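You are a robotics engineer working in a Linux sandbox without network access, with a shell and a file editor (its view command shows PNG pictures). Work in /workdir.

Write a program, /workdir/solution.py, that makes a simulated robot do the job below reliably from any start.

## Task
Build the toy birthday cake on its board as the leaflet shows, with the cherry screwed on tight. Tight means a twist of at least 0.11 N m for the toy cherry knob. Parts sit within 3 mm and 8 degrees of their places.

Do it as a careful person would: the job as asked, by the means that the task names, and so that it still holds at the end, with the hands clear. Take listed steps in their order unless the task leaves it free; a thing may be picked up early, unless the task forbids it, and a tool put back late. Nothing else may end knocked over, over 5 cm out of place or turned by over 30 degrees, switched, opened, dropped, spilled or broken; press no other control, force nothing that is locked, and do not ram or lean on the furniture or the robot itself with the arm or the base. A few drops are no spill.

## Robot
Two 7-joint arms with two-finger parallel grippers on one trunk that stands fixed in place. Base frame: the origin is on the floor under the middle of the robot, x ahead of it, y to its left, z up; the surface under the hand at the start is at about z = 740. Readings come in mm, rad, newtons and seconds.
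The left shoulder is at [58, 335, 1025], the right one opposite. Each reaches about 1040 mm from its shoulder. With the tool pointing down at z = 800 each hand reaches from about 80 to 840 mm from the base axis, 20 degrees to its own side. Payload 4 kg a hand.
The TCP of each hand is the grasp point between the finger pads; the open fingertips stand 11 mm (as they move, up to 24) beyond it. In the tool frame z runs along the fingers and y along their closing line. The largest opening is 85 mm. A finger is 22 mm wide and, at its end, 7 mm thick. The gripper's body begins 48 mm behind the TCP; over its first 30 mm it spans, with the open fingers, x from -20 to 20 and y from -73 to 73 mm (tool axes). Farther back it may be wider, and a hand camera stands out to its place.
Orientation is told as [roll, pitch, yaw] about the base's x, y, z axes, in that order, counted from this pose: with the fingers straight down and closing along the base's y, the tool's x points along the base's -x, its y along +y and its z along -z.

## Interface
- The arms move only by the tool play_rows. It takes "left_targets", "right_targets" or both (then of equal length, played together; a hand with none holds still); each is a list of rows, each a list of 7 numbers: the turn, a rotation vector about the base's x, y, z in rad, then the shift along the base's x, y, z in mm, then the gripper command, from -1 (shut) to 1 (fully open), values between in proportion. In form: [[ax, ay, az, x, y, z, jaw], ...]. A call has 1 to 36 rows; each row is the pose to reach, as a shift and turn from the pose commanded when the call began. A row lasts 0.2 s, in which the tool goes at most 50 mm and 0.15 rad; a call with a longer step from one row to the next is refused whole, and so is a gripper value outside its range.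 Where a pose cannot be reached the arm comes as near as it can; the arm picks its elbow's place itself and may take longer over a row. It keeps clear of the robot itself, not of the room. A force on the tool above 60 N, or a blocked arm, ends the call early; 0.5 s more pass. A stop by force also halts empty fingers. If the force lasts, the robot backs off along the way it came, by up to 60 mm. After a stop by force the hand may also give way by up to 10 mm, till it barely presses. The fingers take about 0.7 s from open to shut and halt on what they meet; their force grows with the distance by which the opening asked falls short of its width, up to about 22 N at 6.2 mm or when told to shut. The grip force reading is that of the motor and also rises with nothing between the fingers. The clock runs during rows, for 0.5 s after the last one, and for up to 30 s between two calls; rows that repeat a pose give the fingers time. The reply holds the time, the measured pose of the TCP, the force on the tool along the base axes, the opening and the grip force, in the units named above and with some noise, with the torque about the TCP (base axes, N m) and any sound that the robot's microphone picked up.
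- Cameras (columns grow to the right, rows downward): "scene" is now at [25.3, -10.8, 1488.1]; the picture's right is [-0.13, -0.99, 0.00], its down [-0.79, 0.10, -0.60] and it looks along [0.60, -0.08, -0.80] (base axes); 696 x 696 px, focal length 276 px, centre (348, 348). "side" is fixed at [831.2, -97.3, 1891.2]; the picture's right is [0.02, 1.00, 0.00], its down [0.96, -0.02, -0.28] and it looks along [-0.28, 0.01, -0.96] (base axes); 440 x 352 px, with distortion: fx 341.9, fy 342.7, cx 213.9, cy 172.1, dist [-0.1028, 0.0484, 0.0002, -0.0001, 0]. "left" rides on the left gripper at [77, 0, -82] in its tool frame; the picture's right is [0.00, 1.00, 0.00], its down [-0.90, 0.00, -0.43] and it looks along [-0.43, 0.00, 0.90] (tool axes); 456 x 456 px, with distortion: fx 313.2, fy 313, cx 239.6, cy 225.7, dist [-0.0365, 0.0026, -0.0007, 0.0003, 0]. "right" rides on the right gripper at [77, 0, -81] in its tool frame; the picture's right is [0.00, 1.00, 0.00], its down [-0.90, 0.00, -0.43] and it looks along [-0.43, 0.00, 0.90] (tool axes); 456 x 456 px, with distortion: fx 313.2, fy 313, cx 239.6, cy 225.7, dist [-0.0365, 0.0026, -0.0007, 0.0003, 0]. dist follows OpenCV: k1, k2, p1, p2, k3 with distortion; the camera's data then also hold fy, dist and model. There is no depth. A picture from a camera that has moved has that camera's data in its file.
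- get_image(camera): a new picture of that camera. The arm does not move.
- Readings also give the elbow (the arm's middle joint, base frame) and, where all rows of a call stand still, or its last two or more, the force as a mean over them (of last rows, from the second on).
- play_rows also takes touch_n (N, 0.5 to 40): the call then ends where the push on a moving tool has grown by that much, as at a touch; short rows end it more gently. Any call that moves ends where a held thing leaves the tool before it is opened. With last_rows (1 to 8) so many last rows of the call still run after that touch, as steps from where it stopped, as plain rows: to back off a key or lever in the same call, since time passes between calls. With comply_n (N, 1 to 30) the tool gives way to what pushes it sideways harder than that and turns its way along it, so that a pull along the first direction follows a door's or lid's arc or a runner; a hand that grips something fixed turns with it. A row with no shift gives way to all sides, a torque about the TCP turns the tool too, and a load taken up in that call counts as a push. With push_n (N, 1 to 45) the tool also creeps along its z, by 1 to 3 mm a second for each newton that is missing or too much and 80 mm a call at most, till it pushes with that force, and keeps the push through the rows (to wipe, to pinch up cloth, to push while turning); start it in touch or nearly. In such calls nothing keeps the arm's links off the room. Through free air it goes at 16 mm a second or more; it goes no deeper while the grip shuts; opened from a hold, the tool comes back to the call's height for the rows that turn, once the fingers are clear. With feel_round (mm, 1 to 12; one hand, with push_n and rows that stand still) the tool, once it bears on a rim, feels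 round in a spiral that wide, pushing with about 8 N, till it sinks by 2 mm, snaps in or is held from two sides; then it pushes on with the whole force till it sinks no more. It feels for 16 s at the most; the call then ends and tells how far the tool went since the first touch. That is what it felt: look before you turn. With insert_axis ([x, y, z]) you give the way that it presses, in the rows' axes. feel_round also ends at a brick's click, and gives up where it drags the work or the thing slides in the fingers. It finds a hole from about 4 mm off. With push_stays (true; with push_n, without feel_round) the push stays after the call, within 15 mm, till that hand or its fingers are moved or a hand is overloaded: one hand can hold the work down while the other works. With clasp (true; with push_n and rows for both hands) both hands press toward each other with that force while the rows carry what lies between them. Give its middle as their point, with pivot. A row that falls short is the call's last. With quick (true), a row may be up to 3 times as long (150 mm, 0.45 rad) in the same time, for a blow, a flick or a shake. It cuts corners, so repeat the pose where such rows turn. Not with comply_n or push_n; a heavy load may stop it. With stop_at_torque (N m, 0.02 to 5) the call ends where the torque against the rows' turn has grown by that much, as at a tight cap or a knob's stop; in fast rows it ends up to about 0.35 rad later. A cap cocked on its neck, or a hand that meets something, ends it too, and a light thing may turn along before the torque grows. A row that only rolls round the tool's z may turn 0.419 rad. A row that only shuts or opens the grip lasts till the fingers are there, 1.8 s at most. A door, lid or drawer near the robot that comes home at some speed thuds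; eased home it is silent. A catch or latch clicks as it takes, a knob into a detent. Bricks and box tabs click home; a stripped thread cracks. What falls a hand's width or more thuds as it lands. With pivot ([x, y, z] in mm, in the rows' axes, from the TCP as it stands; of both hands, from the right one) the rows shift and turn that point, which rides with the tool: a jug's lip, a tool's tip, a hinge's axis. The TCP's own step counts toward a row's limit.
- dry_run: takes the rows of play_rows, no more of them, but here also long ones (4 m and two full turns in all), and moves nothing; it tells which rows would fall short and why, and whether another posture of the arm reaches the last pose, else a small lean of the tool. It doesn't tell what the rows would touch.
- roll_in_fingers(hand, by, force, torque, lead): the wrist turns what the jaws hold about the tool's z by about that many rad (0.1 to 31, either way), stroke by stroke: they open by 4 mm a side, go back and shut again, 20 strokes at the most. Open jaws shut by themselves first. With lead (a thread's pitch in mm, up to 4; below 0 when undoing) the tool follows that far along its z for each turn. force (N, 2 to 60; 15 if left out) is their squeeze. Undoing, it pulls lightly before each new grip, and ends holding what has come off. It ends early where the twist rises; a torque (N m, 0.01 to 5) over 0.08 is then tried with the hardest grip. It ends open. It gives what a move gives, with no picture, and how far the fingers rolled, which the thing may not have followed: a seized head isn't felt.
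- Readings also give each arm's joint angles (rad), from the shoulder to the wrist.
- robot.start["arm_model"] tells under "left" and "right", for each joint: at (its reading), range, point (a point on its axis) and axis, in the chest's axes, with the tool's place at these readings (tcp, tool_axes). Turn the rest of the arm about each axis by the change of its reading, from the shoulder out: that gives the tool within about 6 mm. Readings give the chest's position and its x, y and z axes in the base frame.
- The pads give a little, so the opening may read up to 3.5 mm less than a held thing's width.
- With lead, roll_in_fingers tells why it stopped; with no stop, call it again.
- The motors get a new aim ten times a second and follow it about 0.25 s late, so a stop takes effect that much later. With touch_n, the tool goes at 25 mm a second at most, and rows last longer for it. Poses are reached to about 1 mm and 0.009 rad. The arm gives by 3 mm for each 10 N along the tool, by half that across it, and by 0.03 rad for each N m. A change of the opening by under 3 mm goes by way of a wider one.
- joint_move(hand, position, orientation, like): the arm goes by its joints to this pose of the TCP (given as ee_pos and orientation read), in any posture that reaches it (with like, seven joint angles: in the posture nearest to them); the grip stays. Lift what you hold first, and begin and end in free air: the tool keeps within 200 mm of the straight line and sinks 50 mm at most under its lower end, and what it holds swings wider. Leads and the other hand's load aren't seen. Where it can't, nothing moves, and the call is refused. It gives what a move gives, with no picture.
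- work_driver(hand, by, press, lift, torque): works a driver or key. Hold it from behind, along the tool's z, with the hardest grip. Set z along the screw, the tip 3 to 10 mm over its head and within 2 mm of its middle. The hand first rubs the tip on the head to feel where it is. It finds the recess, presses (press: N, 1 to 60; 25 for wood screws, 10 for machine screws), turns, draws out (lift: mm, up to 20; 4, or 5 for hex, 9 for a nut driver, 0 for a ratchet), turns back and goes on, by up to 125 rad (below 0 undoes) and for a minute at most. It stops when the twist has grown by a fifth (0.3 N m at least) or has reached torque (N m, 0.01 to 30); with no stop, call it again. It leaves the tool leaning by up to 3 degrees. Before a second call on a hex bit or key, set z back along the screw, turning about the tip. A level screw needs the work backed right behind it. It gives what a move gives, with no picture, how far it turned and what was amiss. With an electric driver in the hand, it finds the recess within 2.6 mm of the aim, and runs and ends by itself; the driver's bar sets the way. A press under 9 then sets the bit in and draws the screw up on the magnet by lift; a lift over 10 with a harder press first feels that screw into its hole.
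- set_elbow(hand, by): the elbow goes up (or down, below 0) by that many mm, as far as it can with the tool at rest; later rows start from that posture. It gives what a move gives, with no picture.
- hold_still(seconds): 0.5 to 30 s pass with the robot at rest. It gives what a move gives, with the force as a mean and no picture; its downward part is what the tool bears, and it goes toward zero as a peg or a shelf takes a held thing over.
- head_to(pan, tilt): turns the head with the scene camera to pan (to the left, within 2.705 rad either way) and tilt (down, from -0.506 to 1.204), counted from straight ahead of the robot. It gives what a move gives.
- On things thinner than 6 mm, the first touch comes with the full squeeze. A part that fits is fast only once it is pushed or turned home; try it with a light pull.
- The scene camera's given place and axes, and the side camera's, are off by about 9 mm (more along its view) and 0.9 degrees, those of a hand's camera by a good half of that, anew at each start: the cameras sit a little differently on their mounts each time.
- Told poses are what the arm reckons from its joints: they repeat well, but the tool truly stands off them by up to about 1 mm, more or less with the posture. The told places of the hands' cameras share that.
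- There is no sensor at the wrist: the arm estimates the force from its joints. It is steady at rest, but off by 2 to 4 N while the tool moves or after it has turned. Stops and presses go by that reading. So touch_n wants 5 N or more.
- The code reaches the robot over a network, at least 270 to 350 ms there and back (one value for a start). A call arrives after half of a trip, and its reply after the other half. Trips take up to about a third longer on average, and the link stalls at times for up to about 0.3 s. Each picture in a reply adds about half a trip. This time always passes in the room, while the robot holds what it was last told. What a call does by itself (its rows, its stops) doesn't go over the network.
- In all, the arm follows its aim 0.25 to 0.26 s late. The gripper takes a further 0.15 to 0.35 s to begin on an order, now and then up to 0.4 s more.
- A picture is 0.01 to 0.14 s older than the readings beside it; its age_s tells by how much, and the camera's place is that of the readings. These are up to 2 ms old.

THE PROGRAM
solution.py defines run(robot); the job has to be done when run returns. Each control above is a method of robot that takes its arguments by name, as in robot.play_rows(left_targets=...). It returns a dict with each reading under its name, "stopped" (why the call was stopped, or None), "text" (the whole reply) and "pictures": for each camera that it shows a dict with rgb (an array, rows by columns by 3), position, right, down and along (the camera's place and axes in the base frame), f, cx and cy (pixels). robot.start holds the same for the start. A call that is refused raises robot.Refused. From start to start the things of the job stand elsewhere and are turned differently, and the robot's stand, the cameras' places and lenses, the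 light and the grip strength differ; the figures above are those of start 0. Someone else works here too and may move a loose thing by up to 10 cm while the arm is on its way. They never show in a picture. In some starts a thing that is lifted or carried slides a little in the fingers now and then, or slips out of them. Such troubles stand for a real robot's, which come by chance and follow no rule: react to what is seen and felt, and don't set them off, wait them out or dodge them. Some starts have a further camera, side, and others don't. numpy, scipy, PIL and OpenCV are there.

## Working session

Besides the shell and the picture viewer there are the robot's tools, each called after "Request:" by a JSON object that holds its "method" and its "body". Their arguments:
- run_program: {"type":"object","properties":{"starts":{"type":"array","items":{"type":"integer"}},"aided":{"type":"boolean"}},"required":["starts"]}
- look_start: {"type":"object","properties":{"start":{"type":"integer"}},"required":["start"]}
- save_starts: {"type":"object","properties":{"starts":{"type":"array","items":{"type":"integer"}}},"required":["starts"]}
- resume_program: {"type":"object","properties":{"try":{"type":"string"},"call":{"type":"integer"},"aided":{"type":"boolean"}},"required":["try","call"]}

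Start 0 reads:
clock: 0.0
left_ee_pos: [420.0, 187.0, 1071.8]
left_orientation: [0.0, 0.0, 0.0]
left_ft_force: [0.0, 0.0, 0.0]
left_ft_torque: [0.0, 0.0, 0.0]
left_finger_gap: 85.2
left_finger_force: 0.1
left_joint angles: [-0.433, 0.382, -1.154, 1.539, 0.349, 1.449, 2.403]
left_elbow: [193.9, 402.0, 1416.9]
right_ee_pos: [434.2, -150.0, 1078.0]
right_orientation: [0.0, 0.002, 0.0]
right_ft_force: [0.0, 0.0, 0.0]
right_ft_torque: [0.0, 0.0, 0.0]
right_finger_gap: 85.2
right_finger_force: 0.1
right_joint angles: [-0.072, 0.332, -0.733, 1.443, 0.22, 1.45, 2.48]
right_elbow: [191.9, -347.0, 1424.1]
chest position: [-0.0, -0.1, 1024.8]
chest axes: [[1.0, 0.0, 0.0], [0.0, 1.0, 0.0], [0.0, 0.0, 1.0]]
head pan, tilt: [-0.133, 0.922]
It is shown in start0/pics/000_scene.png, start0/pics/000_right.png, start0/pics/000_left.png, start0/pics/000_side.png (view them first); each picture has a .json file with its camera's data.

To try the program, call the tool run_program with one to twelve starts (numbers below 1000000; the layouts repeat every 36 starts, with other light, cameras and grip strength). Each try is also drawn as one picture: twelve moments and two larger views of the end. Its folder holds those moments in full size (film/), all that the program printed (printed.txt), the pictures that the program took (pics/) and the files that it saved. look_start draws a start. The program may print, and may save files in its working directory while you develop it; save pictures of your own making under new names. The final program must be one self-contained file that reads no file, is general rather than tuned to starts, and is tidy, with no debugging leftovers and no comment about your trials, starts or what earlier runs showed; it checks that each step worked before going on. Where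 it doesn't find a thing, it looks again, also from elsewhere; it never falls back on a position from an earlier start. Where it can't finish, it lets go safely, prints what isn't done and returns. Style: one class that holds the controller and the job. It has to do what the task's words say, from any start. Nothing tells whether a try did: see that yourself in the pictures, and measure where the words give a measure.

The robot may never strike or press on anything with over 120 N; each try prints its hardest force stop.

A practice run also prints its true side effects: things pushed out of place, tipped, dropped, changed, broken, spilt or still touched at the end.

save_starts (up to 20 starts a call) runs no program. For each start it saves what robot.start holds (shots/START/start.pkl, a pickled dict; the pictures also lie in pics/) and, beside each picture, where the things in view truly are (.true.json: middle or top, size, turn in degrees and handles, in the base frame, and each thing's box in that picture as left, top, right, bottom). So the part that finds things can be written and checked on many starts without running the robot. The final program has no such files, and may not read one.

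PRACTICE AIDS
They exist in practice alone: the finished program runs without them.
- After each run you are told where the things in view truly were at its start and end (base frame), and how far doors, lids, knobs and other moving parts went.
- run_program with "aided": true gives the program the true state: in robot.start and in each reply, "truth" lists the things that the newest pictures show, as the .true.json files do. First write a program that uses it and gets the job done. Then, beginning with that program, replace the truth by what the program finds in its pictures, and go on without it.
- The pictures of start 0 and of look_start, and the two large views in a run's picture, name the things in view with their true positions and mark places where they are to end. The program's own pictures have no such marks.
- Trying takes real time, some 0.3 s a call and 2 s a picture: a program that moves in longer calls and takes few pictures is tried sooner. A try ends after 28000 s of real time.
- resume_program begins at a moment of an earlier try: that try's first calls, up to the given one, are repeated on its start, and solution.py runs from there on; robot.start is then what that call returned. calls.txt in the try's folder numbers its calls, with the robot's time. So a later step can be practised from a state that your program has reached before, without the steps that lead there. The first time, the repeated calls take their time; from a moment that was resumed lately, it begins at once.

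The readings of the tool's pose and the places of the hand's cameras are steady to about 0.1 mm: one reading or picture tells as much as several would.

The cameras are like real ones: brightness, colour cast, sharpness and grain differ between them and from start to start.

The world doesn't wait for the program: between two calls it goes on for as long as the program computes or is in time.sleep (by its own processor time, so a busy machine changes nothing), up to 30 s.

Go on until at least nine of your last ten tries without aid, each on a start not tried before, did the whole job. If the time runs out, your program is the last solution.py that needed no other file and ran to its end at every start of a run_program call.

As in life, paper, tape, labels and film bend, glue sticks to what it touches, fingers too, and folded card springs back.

```bash
cd /workdir; ls -laR . | head -60; cat start0/pics/*.json; nproc; free -g; python3 -V; pip list 2>/dev/null
```

```text
.:
total 16
drwxr-xr-x  4 agent agent 4096 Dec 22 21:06 .
drwxr-xr-x 22 root  root  4096 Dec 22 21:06 ..
drwxr-xr-x  2 agent agent 4096 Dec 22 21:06 pics
drwxr-xr-x  3 agent agent 4096 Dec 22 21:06 start0

./pics:
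total 8
drwxr-xr-x 2 agent agent 4096 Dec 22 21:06 .
drwxr-xr-x 4 agent agent 4096 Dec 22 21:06 ..

./start0:
total 12
drwxr-xr-x 3 agent agent 4096 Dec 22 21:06 .
drwxr-xr-x 4 agent agent 4096 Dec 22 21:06 ..
drwxr-xr-x 2 agent agent 4096 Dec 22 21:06 pics

./start0/pics:
total 1436
drwxr-xr-x 2 agent agent   4096 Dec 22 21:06 .
drwxr-xr-x 3 agent agent   4096 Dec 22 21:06 ..
-rw-r--r-- 1 agent agent    272 Jan  1  1970 000_left.json
-rw-r--r-- 1 agent agent 263769 Jan  1  1970 000_left.png
-rw-r--r-- 1 agent agent    272 Jan  1  1970 000_right.json
-rw-r--r-- 1 agent agent 267660 Jan  1  1970 000_right.png
-rw-r--r-- 1 agent agent    195 Jan  1  1970 000_scene.json
-rw-r--r-- 1 agent agent 657229 Jan  1  1970 000_scene.png
-rw-r--r-- 1 agent agent    274 Jan  1  1970 000_side.json
-rw-r--r-- 1 agent agent 246768 Jan  1  1970 000_side.png
{"position": [342.9, 186.8, 1154.0], "right": [-0.0017, 1.0, 0.0008], "down": [0.9031, 0.0012, 0.4294], "along": [0.4294, 0.0014, -0.9031], "f": 313.2, "cx": 239.6, "cy": 225.7, "fy": 313.0, "dist": [-0.0365, 0.0026, -0.0007, 0.0003, 0], "model": "radial", "age_s": 0.054}{"position": [357.6, -150.1, 1160.3], "right": [-0.0004, 1.0, -0.0001], "down": [0.9033, 0.0003, 0.429], "along": [0.429, 0.0001, -0.9033], "f": 313.2, "cx": 239.6, "cy": 225.7, "fy": 313.0, "dist": [-0.0365, 0.0026, -0.0007, 0.0003, 0], "model": "radial", "age_s": 0.025}{"position": [25.3, -10.8, 1488.1], "right": [-0.1315, -0.9913, 0.0], "down": [-0.7899, 0.1048, -0.6043], "along": [0.599, -0.0795, -0.7968], "f": 276.5, "cx": 348.0, "cy": 348.0, "age_s": 0.041}{"position": [831.2, -97.3, 1891.2], "right": [0.0221, 0.9998, 0.0], "down": [0.9602, -0.0212, -0.2785], "along": [-0.2784, 0.0061, -0.9604], "f": 341.9, "cx": 213.9, "cy": 172.1, "fy": 342.7, "dist": [-0.1028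, 0.0484, 0.0002, -0.0001, 0], "model": "radial", "age_s": 0.068}2
               total        used        free      shared  buff/cache   available
Mem:               3           0           3           0           0           3
Swap:              0           0           0
Python 3.13.15
```

View /workdir/start0/pics/000_scene.png

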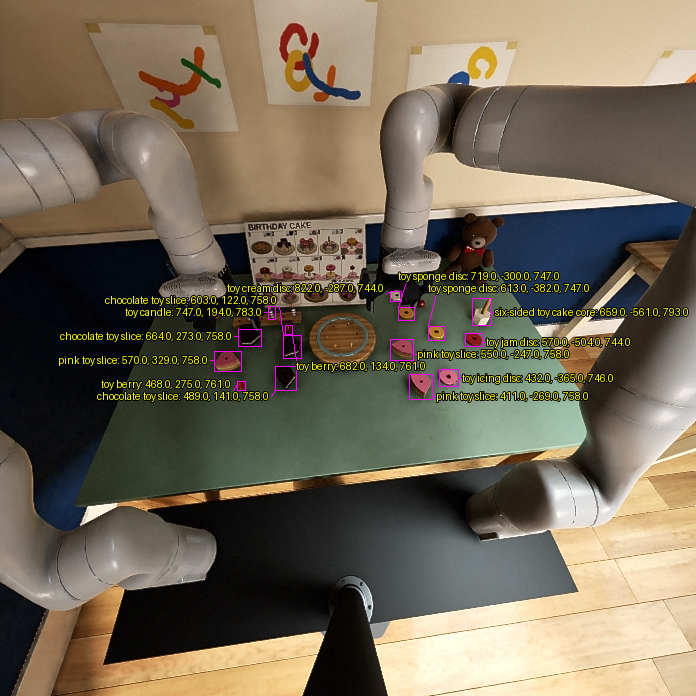

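View /workdir/start0/pics/000_right.png

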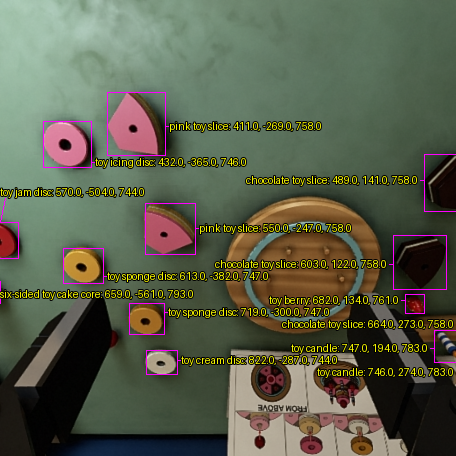

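View /workdir/start0/pics/000_left.png

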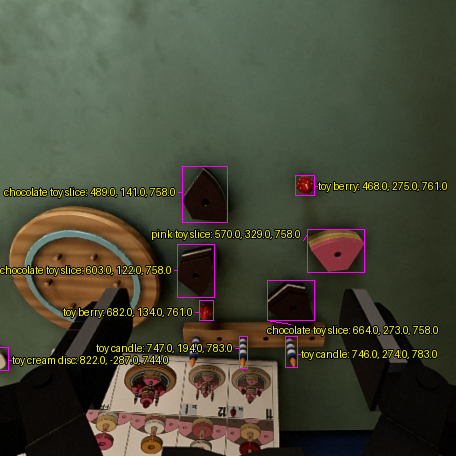

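View /workdir/start0/pics/000_side.png

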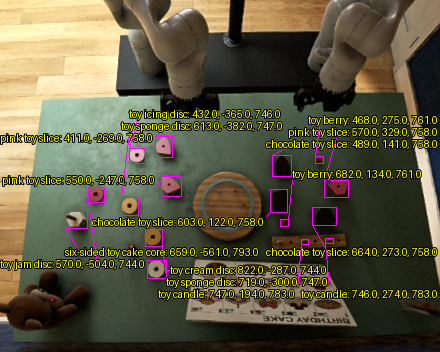

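Request:
{"method": "save_starts", "body": {"starts": [0,1,2,3,4,5,6,7,8,9,10,11,12,13,14,15,16,17,18,19]}}

```text
shots/0: start.pkl, pics/000_scene.true.json, pics/000_right.true.json, pics/000_left.true.json, pics/000_side.true.json
shots/1: start.pkl, pics/000_scene.true.json, pics/000_right.true.json, pics/000_left.true.json, pics/000_side.true.json
shots/2: start.pkl, pics/000_scene.true.json, pics/000_right.true.json, pics/000_left.true.json, pics/000_side.true.json
shots/3: start.pkl, pics/000_scene.true.json, pics/000_right.true.json, pics/000_left.true.json, pics/000_side.true.json
shots/4: start.pkl, pics/000_scene.true.json, pics/000_right.true.json, pics/000_left.true.json, pics/000_side.true.json
shots/5: start.pkl, pics/000_scene.true.json, pics/000_right.true.json, pics/000_left.true.json, pics/000_side.true.json
shots/6: start.pkl, pics/000_scene.true.json, pics/000_right.true.json, pics/000_left.true.json, pics/000_side.true.json
shots/7: start.pkl, pics/000_scene.true.json, pics/000_right.true.json, pics/000_left.true.json, pics/000_side.true.json
shots/8: start.pkl, pics/000_scene.true.json, pics/000_right.true.json, pics/000_left.true.json, pics/000_side.true.json
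shots/9: start.pkl, pics/000_scene.true.json, pics/000_right.true.json, pics/000_left.true.json, pics/000_side.true.json
shots/10: start.pkl, pics/000_scene.true.json, pics/000_right.true.json, pics/000_left.true.json, pics/000_side.true.json
shots/11: start.pkl, pics/000_scene.true.json, pics/000_right.true.json, pics/000_left.true.json, pics/000_side.true.json
shots/12: start.pkl, pics/000_scene.true.json, pics/000_right.true.json, pics/000_left.true.json, pics/000_side.true.json
shots/13: start.pkl, pics/000_scene.true.json, pics/000_right.true.json, pics/000_left.true.json, pics/000_side.true.json
shots/14: start.pkl, pics/000_scene.true.json, pics/000_right.true.json, pics/000_left.true.json, pics/000_side.true.json
shots/15: start.pkl, pics/000_scene.true.json, pics/000_right.true.json, pics/000_left.true.json, pics/000_side.true.json
shots/16: start.pkl, pics/000_scene.true.json, pics/000_right.true.json, pics/000_left.true.json, pics/000_side.true.json
shots/17: start.pkl, pics/000_scene.true.json, pics/000_right.true.json, pics/000_left.true.json, pics/000_side.true.json
shots/18: start.pkl, pics/000_scene.true.json, pics/000_right.true.json, pics/000_left.true.json, pics/000_side.true.json
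shots/19: start.pkl, pics/000_scene.true.json, pics/000_right.true.json, pics/000_left.true.json, pics/000_side.true.json
```

Request:
{"method": "save_starts", "body": {"starts": [20,21,22,23,24,25,26,27,28,29,30,31,32,33,34,35]}}

```text
shots/20: start.pkl, pics/000_scene.true.json, pics/000_right.true.json, pics/000_left.true.json, pics/000_side.true.json
shots/21: start.pkl, pics/000_scene.true.json, pics/000_right.true.json, pics/000_left.true.json, pics/000_side.true.json
shots/22: start.pkl, pics/000_scene.true.json, pics/000_right.true.json, pics/000_left.true.json, pics/000_side.true.json
shots/23: start.pkl, pics/000_scene.true.json, pics/000_right.true.json, pics/000_left.true.json, pics/000_side.true.json
shots/24: start.pkl, pics/000_scene.true.json, pics/000_right.true.json, pics/000_left.true.json, pics/000_side.true.json
shots/25: start.pkl, pics/000_scene.true.json, pics/000_right.true.json, pics/000_left.true.json, pics/000_side.true.json
shots/26: start.pkl, pics/000_scene.true.json, pics/000_right.true.json, pics/000_left.true.json, pics/000_side.true.json
shots/27: start.pkl, pics/000_scene.true.json, pics/000_right.true.json, pics/000_left.true.json, pics/000_side.true.json
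shots/28: start.pkl, pics/000_scene.true.json, pics/000_right.true.json, pics/000_left.true.json, pics/000_side.true.json
shots/29: start.pkl, pics/000_scene.true.json, pics/000_right.true.json, pics/000_left.true.json, pics/000_side.true.json
shots/30: start.pkl, pics/000_scene.true.json, pics/000_right.true.json, pics/000_left.true.json, pics/000_side.true.json
shots/31: start.pkl, pics/000_scene.true.json, pics/000_right.true.json, pics/000_left.true.json, pics/000_side.true.json
shots/32: start.pkl, pics/000_scene.true.json, pics/000_right.true.json, pics/000_left.true.json, pics/000_side.true.json
shots/33: start.pkl, pics/000_scene.true.json, pics/000_right.true.json, pics/000_left.true.json, pics/000_side.true.json
shots/34: start.pkl, pics/000_scene.true.json, pics/000_right.true.json, pics/000_left.true.json, pics/000_side.true.json
shots/35: start.pkl, pics/000_scene.true.json, pics/000_right.true.json, pics/000_left.true.json, pics/000_side.true.json
```

```bash
cd /workdir; ls shots/0/pics shots/1/pics; cat shots/0/pics/000_scene.true.json; python3 -c "
import pickle
d=pickle.load(open('shots/0/start.pkl','rb'))
for k,v in d.items():
    if k!='pictures': print(k,v)
print({k:{a:(b if a!='rgb' else b.shape) for a,b in v.items()} for k,v in d['pictures'].items()})
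import cv2,scipy,numpy;print(cv2.__version__,scipy.__version__,numpy.__version__)
"; python3 -c "help('modules')" 2>/dev/null | head -100; which gcc g++ cc
```

```text
shots/0/pics:
000_left.json
000_left.png
000_left.true.json
000_right.json
000_right.png
000_right.true.json
000_scene.json
000_scene.png
000_scene.true.json
000_side.json
000_side.png
000_side.true.json

shots/1/pics:
000_left.json
000_left.png
000_left.true.json
000_right.json
000_right.png
000_right.true.json
000_scene.json
000_scene.png
000_scene.true.json
000_side.json
000_side.png
000_side.true.json
{"time_s": 0.0, "things": [{"name": "chocolate toy slice", "centre": [489.0, 141.0, 758.0], "size": [50.0, 75.0, 36.0], "yaw": 114.0, "tilt": 0, "foot_top_z": [740.0, 776.0], "box": [275, 366, 296, 390]}, {"name": "pink toy slice", "centre": [411.0, -269.0, 758.0], "size": [50.0, 75.0, 36.0], "yaw": 111.0, "tilt": 0, "foot_top_z": [740.0, 776.0], "box": [409, 374, 432, 399]}, {"name": "chocolate toy slice", "centre": [664.0, 273.0, 758.0], "size": [50.0, 75.0, 36.0], "yaw": -12.0, "tilt": 0, "foot_top_z": [740.0, 776.0], "box": [238, 329, 261, 346]}, {"name": "pink toy slice", "centre": [550.0, -247.0, 758.0], "size": [50.0, 75.0, 36.0], "yaw": 143.0, "tilt": 0, "foot_top_z": [740.0, 776.0], "box": [390, 339, 413, 360]}, {"name": "chocolate toy slice", "centre": [603.0, 122.0, 758.0], "size": [50.0, 75.0, 36.0], "yaw": 75.0, "tilt": 0, "foot_top_z": [740.0, 776.0], "box": [283, 335, 301, 358]}, {"name": "pink toy slice", "centre": [570.0, 329.0, 758.0], "size": [50.0, 75.0, 36.0], "yaw": -172.0, "tilt": 0, "foot_top_z": [740.0, 776.0], "box": [214, 351, 241, 371]}, {"name": "six-sided toy cake core", "centre": [659.0, -561.0, 793.0], "size": [50.0, 58.0, 106.0], "yaw": -180.0, "tilt": 0, "foot_top_z": [740.0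, 846.0], "box": [472, 298, 491, 325]}, {"name": "toy sponge disc", "centre": [613.0, -382.0, 747.0], "size": [56.0, 56.0, 14.0], "yaw": -70.0, "tilt": 0, "foot_top_z": [740.0, 754.0], "box": [428, 326, 444, 340]}, {"name": "toy jam disc", "centre": [570.0, -504.0, 744.0], "size": [56.0, 56.0, 9.0], "yaw": 135.0, "tilt": 0, "foot_top_z": [740.0, 749.0], "box": [465, 333, 482, 346]}, {"name": "toy cream disc", "centre": [822.0, -287.0, 744.0], "size": [56.0, 56.0, 9.0], "yaw": 179.0, "tilt": 0, "foot_top_z": [740.0, 749.0], "box": [390, 291, 401, 301]}, {"name": "toy sponge disc", "centre": [719.0, -300.0, 747.0], "size": [56.0, 56.0, 14.0], "yaw": 15.0, "tilt": 0, "foot_top_z": [740.0, 754.0], "box": [398, 307, 414, 320]}, {"name": "toy icing disc", "centre": [432.0, -365.0, 746.0], "size": [56.0, 56.0, 12.0], "yaw": -148.0, "tilt": 0, "foot_top_z": [740.0, 752.0], "box": [439, 369, 458, 386]}, {"name": "toy berry", "centre": [682.0, 134.0, 761.0], "size": [22.0, 22.0, 42.0], "yaw": 109.0, "tilt": 0, "foot_top_z": [740.0, 782.0], "box": [285, 325, 292, 334]}, {"name": "toy candle", "centre": [746.0, 274.0, 783.0], "size": [13.0, 13.0, 74.0], "yaw": -89.0, "tilt": 0, "foot_top_z": [746.0, 820.0]}, {"name": "toy berry", "centre": [468.0, 275.0, 761.0], "size": [22.0, 22.0, 42.0], "yaw": 0.0, "tilt": 0, "foot_top_z": [740.0, 782.0], "box": [237, 381, 245, 390]}, {"name": "toy candle", "centre": [747.0, 194.0, 783.0], "size": [13.0, 13.0, 74.0], "yaw": -89.0, "tilt": 0, "foot_top_z": [746.0, 820.0], "box": [268, 306, 275, 319]}]}stopped None
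text clock: 0.0
left_ee_pos: [420.0, 187.0, 1071.8]
left_orientation: [0.0, 0.0, 0.0]
left_ft_force: [0.0, 0.0, 0.0]
left_ft_torque: [0.0, 0.0, 0.0]
left_finger_gap: 85.2
left_finger_force: 0.1
left_joint angles: [-0.433, 0.382, -1.154, 1.539, 0.349, 1.449, 2.403]
left_elbow: [193.9, 402.0, 1416.9]
right_ee_pos: [434.2, -150.0, 1078.0]
right_orientation: [0.0, 0.002, 0.0]
right_ft_force: [0.0, 0.0, 0.0]
right_ft_torque: [0.0, 0.0, 0.0]
right_finger_gap: 85.2
right_finger_force: 0.1
right_joint angles: [-0.072, 0.332, -0.733, 1.443, 0.22, 1.45, 2.48]
right_elbow: [191.9, -347.0, 1424.1]
chest position: [-0.0, -0.1, 1024.8]
chest axes: [[1.0, 0.0, 0.0], [0.0, 1.0, 0.0], [0.0, 0.0, 1.0]]
head pan, tilt: [-0.133, 0.922]
clock 0.0
left_ee_pos [420.0, 187.0, 1071.8]
left_orientation [0.0, 0.0, 0.0]
left_ft_force [0.0, 0.0, 0.0]
left_ft_torque [0.0, 0.0, 0.0]
left_finger_gap 85.2
left_finger_force 0.1
left_joint angles [-0.433, 0.382, -1.154, 1.539, 0.349, 1.449, 2.403]
left_elbow [193.9, 402.0, 1416.9]
right_ee_pos [434.2, -150.0, 1078.0]
right_orientation [0.0, 0.002, 0.0]
right_ft_force [0.0, 0.0, 0.0]
right_ft_torque [0.0, 0.0, 0.0]
right_finger_gap 85.2
right_finger_force 0.1
right_joint angles [-0.072, 0.332, -0.733, 1.443, 0.22, 1.45, 2.48]
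right_elbow [191.9, -347.0, 1424.1]
chest position [-0.0, -0.1, 1024.8]
chest axes [[1.0, 0.0, 0.0], [0.0, 1.0, 0.0], [0.0, 0.0, 1.0]]
head pan, tilt [-0.133, 0.922]
arm_model {'left': {'at': [-0.43249, 0.3817, -1.15419, 1.5399, 0.34994, 1.44915, 2.40297], 'range': [[-3.05433, 3.05433], [-2.19911, 2.19911], [-3.05433, 3.05433], [0.03491, 2.53073], [-3.05433, 3.05433], [-2.04204, 2.04204], [-3.05433, 3.05433]], 'point': [[60.0, 330.0, -128.4], [57.7, 334.9, 0.0], [126.2, 373.5, 195.2], [193.5, 401.8, 392.6], [342.8, 258.0, 369.4], [420.4, 187.1, 356.5], [420.2, 187.0, 189.0]], 'axis': [[0.0, 0.0, -1.0], [-0.4191, 0.9079, 0.0], [0.3382, 0.1561, 0.928], [0.601, 0.7231, -0.3407], [0.7343, -0.6678, -0.122], [0.6727, 0.7399, -0.0004], [-0.0007, 0.0001, -1.0]], 'slides': [False, False, False, False, False, False, False], 'tcp': [420.1, 187.0, 47.0], 'tool_axes': [[-1.0, -0.0007, 0.0007], [-0.0007, 1.0, 0.0001], [-0.0007, 0.0001, -1.0]]}, 'right': {'at': [-0.07208, 0.33144, -0.73286, 1.44409, 0.22061, 1.45124, 2.48099], 'range': [[-3.05433, 3.05433], [-2.19911, 2.19911], [-3.05433, 3.05433], [0.03491, 2.53073], [-3.05433, 3.05433], [-2.04204, 2.04204], [-3.05433, 3.05433]], 'point': [[60.0, -330.0, -128.4], [59.6, -335.4, 0.0], [127.4, -346.6, 198.9], [192.0, -346.6, 399.3], [351.8, -214.7, 375.6], [434.7, -150.0, 362.8], [434.5, -149.9, 195.4]], 'axis': [[0.0, 0.0, 1.0], [0.072, 0.9974, 0.0], [-0.3245, 0.0234, -0.9456], [-0.5775, 0.7869, 0.2177], [-0.7842, -0.6088, 0.1203], [-0.6132, 0.7899, 0.0004], [0.0011, 0.0003, 1.0]], 'slides': [False, False, False, False, False, False, False], 'tcp': [434.3, -150.0, 53.3], 'tool_axes': [[-1.0, 0.0005, 0.0011], [0.0005, 1.0, -0.0003], [-0.0011, -0.0003, -1.0]]}}
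{'scene': {'position': array([  25.3,  -10.8, 1488.1]), 'right': array([-0.1315, -0.9913,  0.    ]), 'down': array([-0.7899,  0.1048, -0.6043]), 'along': array([ 0.599 , -0.0795, -0.7968]), 'f': 276.5, 'cx': 348.0, 'cy': 348.0, 'age_s': 0.041, 'rgb': (696, 696, 3)}, 'right': {'position': array([ 357.6, -150.1, 1160.3]), 'right': array([-4.e-04,  1.e+00, -1.e-04]), 'down': array([9.033e-01, 3.000e-04, 4.290e-01]), 'along': array([ 4.290e-01,  1.000e-04, -9.033e-01]), 'f': 313.2, 'cx': 239.6, 'cy': 225.7, 'fy': 313.0, 'dist': array([-0.0365,  0.0026, -0.0007,  0.0003,  0.    ]), 'model': 'radial', 'age_s': 0.025, 'rgb': (456, 456, 3)}, 'left': {'position': array([ 342.9,  186.8, 1154. ]), 'right': array([-1.7e-03,  1.0e+00,  8.0e-04]), 'down': array([0.9031, 0.0012, 0.4294]), 'along': array([ 0.4294,  0.0014, -0.9031]), 'f': 313.2, 'cx': 239.6, 'cy': 225.7, 'fy': 313.0, 'dist': array([-0.0365,  0.0026, -0.0007,  0.0003,  0.    ]), 'model': 'radial', 'age_s': 0.054, 'rgb': (456, 456, 3)}, 'side': {'position': array([ 831.2,  -97.3, 1891.2]), 'right': array([0.0221, 0.9998, 0.    ]), 'down': array([ 0.9602, -0.0212, -0.2785]), 'along': array([-0.2784,  0.0061, -0.9604]), 'f': 341.9, 'cx': 213.9, 'cy': 172.1, 'fy': 342.7, 'dist': array([-1.028e-01,  4.840e-02,  2.000e-04, -1.000e-04,  0.000e+00]), 'model': 'radial', 'age_s': 0.068, 'rgb': (352, 440, 3)}}
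4.12.0 1.16.1 2.3.5

Please wait a moment while I gather a list of all available modules...

OpenGL              _stat               fcntl               readline
PIL                 _statistics         filecmp             reprlib
__future__          _string             fileinput           resource
__hello__           _strptime           fnmatch             rlcompleter
__phello__          _struct             fractions           robot_link
_abc                _suggestions        fsspec              runpy
_aix_support        _symtable           ftplib              sched
_android_support    _sysconfig          functools           scipy
_apple_support      _sysconfigdata__linux_x86_64-linux-gnu gc                  secrets
_ast                _testbuffer         genericpath         select
_asyncio            _testcapi           getopt              selectors
_bisect             _testclinic         getpass             shelve
_blake2             _testclinic_limited gettext             shlex
_bz2                _testexternalinspection glfw                shutil
_codecs             _testimportmultiple glob                signal
_codecs_cn          _testinternalcapi   graphlib            site
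_codecs_hk          _testlimitedcapi    grp                 smtplib
_codecs_iso2022     _testmultiphase     gzip                socket
_codecs_jp          _testsinglephase    hashlib             socketserver
_codecs_kr          _thread             heapq               sqlite3
_codecs_tw          _threading_local    hmac                sre_compile
_collections        _tokenize           html                sre_constants
_collections_abc    _tracemalloc        http                sre_parse
_colorize           _typing             idlelib             ssl
_compat_pickle      _uuid               imaplib             stat
_compression        _warnings           importlib           statistics
_contextvars        _weakref            importlib_resources string
_csv                _weakrefset         inspect             stringprep
_ctypes             _xxtestfuzz         io                  struct
_ctypes_test        _zoneinfo           ipaddress           subprocess
_curses             abc                 itertools           symtable
_curses_panel       absl                json                sys
_datetime           antigravity         keyword             sysconfig
_dbm                argparse            linecache           syslog
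_decimal            array               locale              tabnanny
_elementtree        ast                 logging             tarfile
_functools          asyncio             lzma                tempfile
_gdbm               atexit              mailbox             termios
_hashlib            base64              marshal             test
_heapq              bdb                 math                textwrap
_imp                binascii            mimetypes           this
_interpchannels     bisect              mmap                threading
_interpqueues       builtins            modulefinder        time
_interpreters       bz2                 mujoco              timeit
_io                 cProfile            multiprocessing     tkinter
_ios_support        calendar            netrc               token
_json               cmath               ntpath              tokenize
_locale             cmd                 nturl2path          tomllib
_lsprof             code                numbers             trace
_lzma               codecs              numpy               traceback
_markupbase         codeop              opcode              tracemalloc
_md5                collections         operator            tty
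_multibytecodec     colorsys            optparse            turtle
_multiprocessing    compileall          os                  turtledemo
_opcode             concurrent          pathlib             types
_opcode_metadata    configparser        pdb                 typing
_operator           contextlib          pickle              typing_extensions
_osx_support        contextvars         pickletools         unicodedata
_pickle             copy                pkgutil             unittest
_posixshmem         copyreg             platform            urllib
_posixsubprocess    csv                 plistlib            uuid
_py_abc             ctypes              poplib              venv
_pydatetime         curses              posix               warnings
_pydecimal          cv2                 posixpath           wave
_pyio               dataclasses         pprint              weakref
_pylong             datetime            profile             webbrowser
_pyrepl             dbm                 pstats              wsgiref
_queue              decimal             pty                 xml
_random             difflib             pwd                 xmlrpc
_sha1               dis                 py_compile          xxlimited
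_sha2               doctest             pyclbr              xxlimited_35
_sha3               email               pydoc               xxsubtype
_signal             encodings           pydoc_data          zipapp
_sitebuiltins       ensurepip           pyexpat             zipfile
_socket             enum                queue               zipimport
_sqlite3            errno               quopri              zipp
_sre                etils               random              zlib
_ssl                faulthandler        re                  zoneinfo

Enter any module name to get more help.  Or, type "modules spam" to search
for modules whose name or summary contain the string "spam".
which: no gcc in (/usr/local/sbin:/usr/local/bin:/usr/sbin:/usr/bin:/sbin:/bin)
which: no g++ in (/usr/local/sbin:/usr/local/bin:/usr/sbin:/usr/bin:/sbin:/bin)
which: no cc in (/usr/local/sbin:/usr/local/bin:/usr/sbin:/usr/bin:/sbin:/bin)
```

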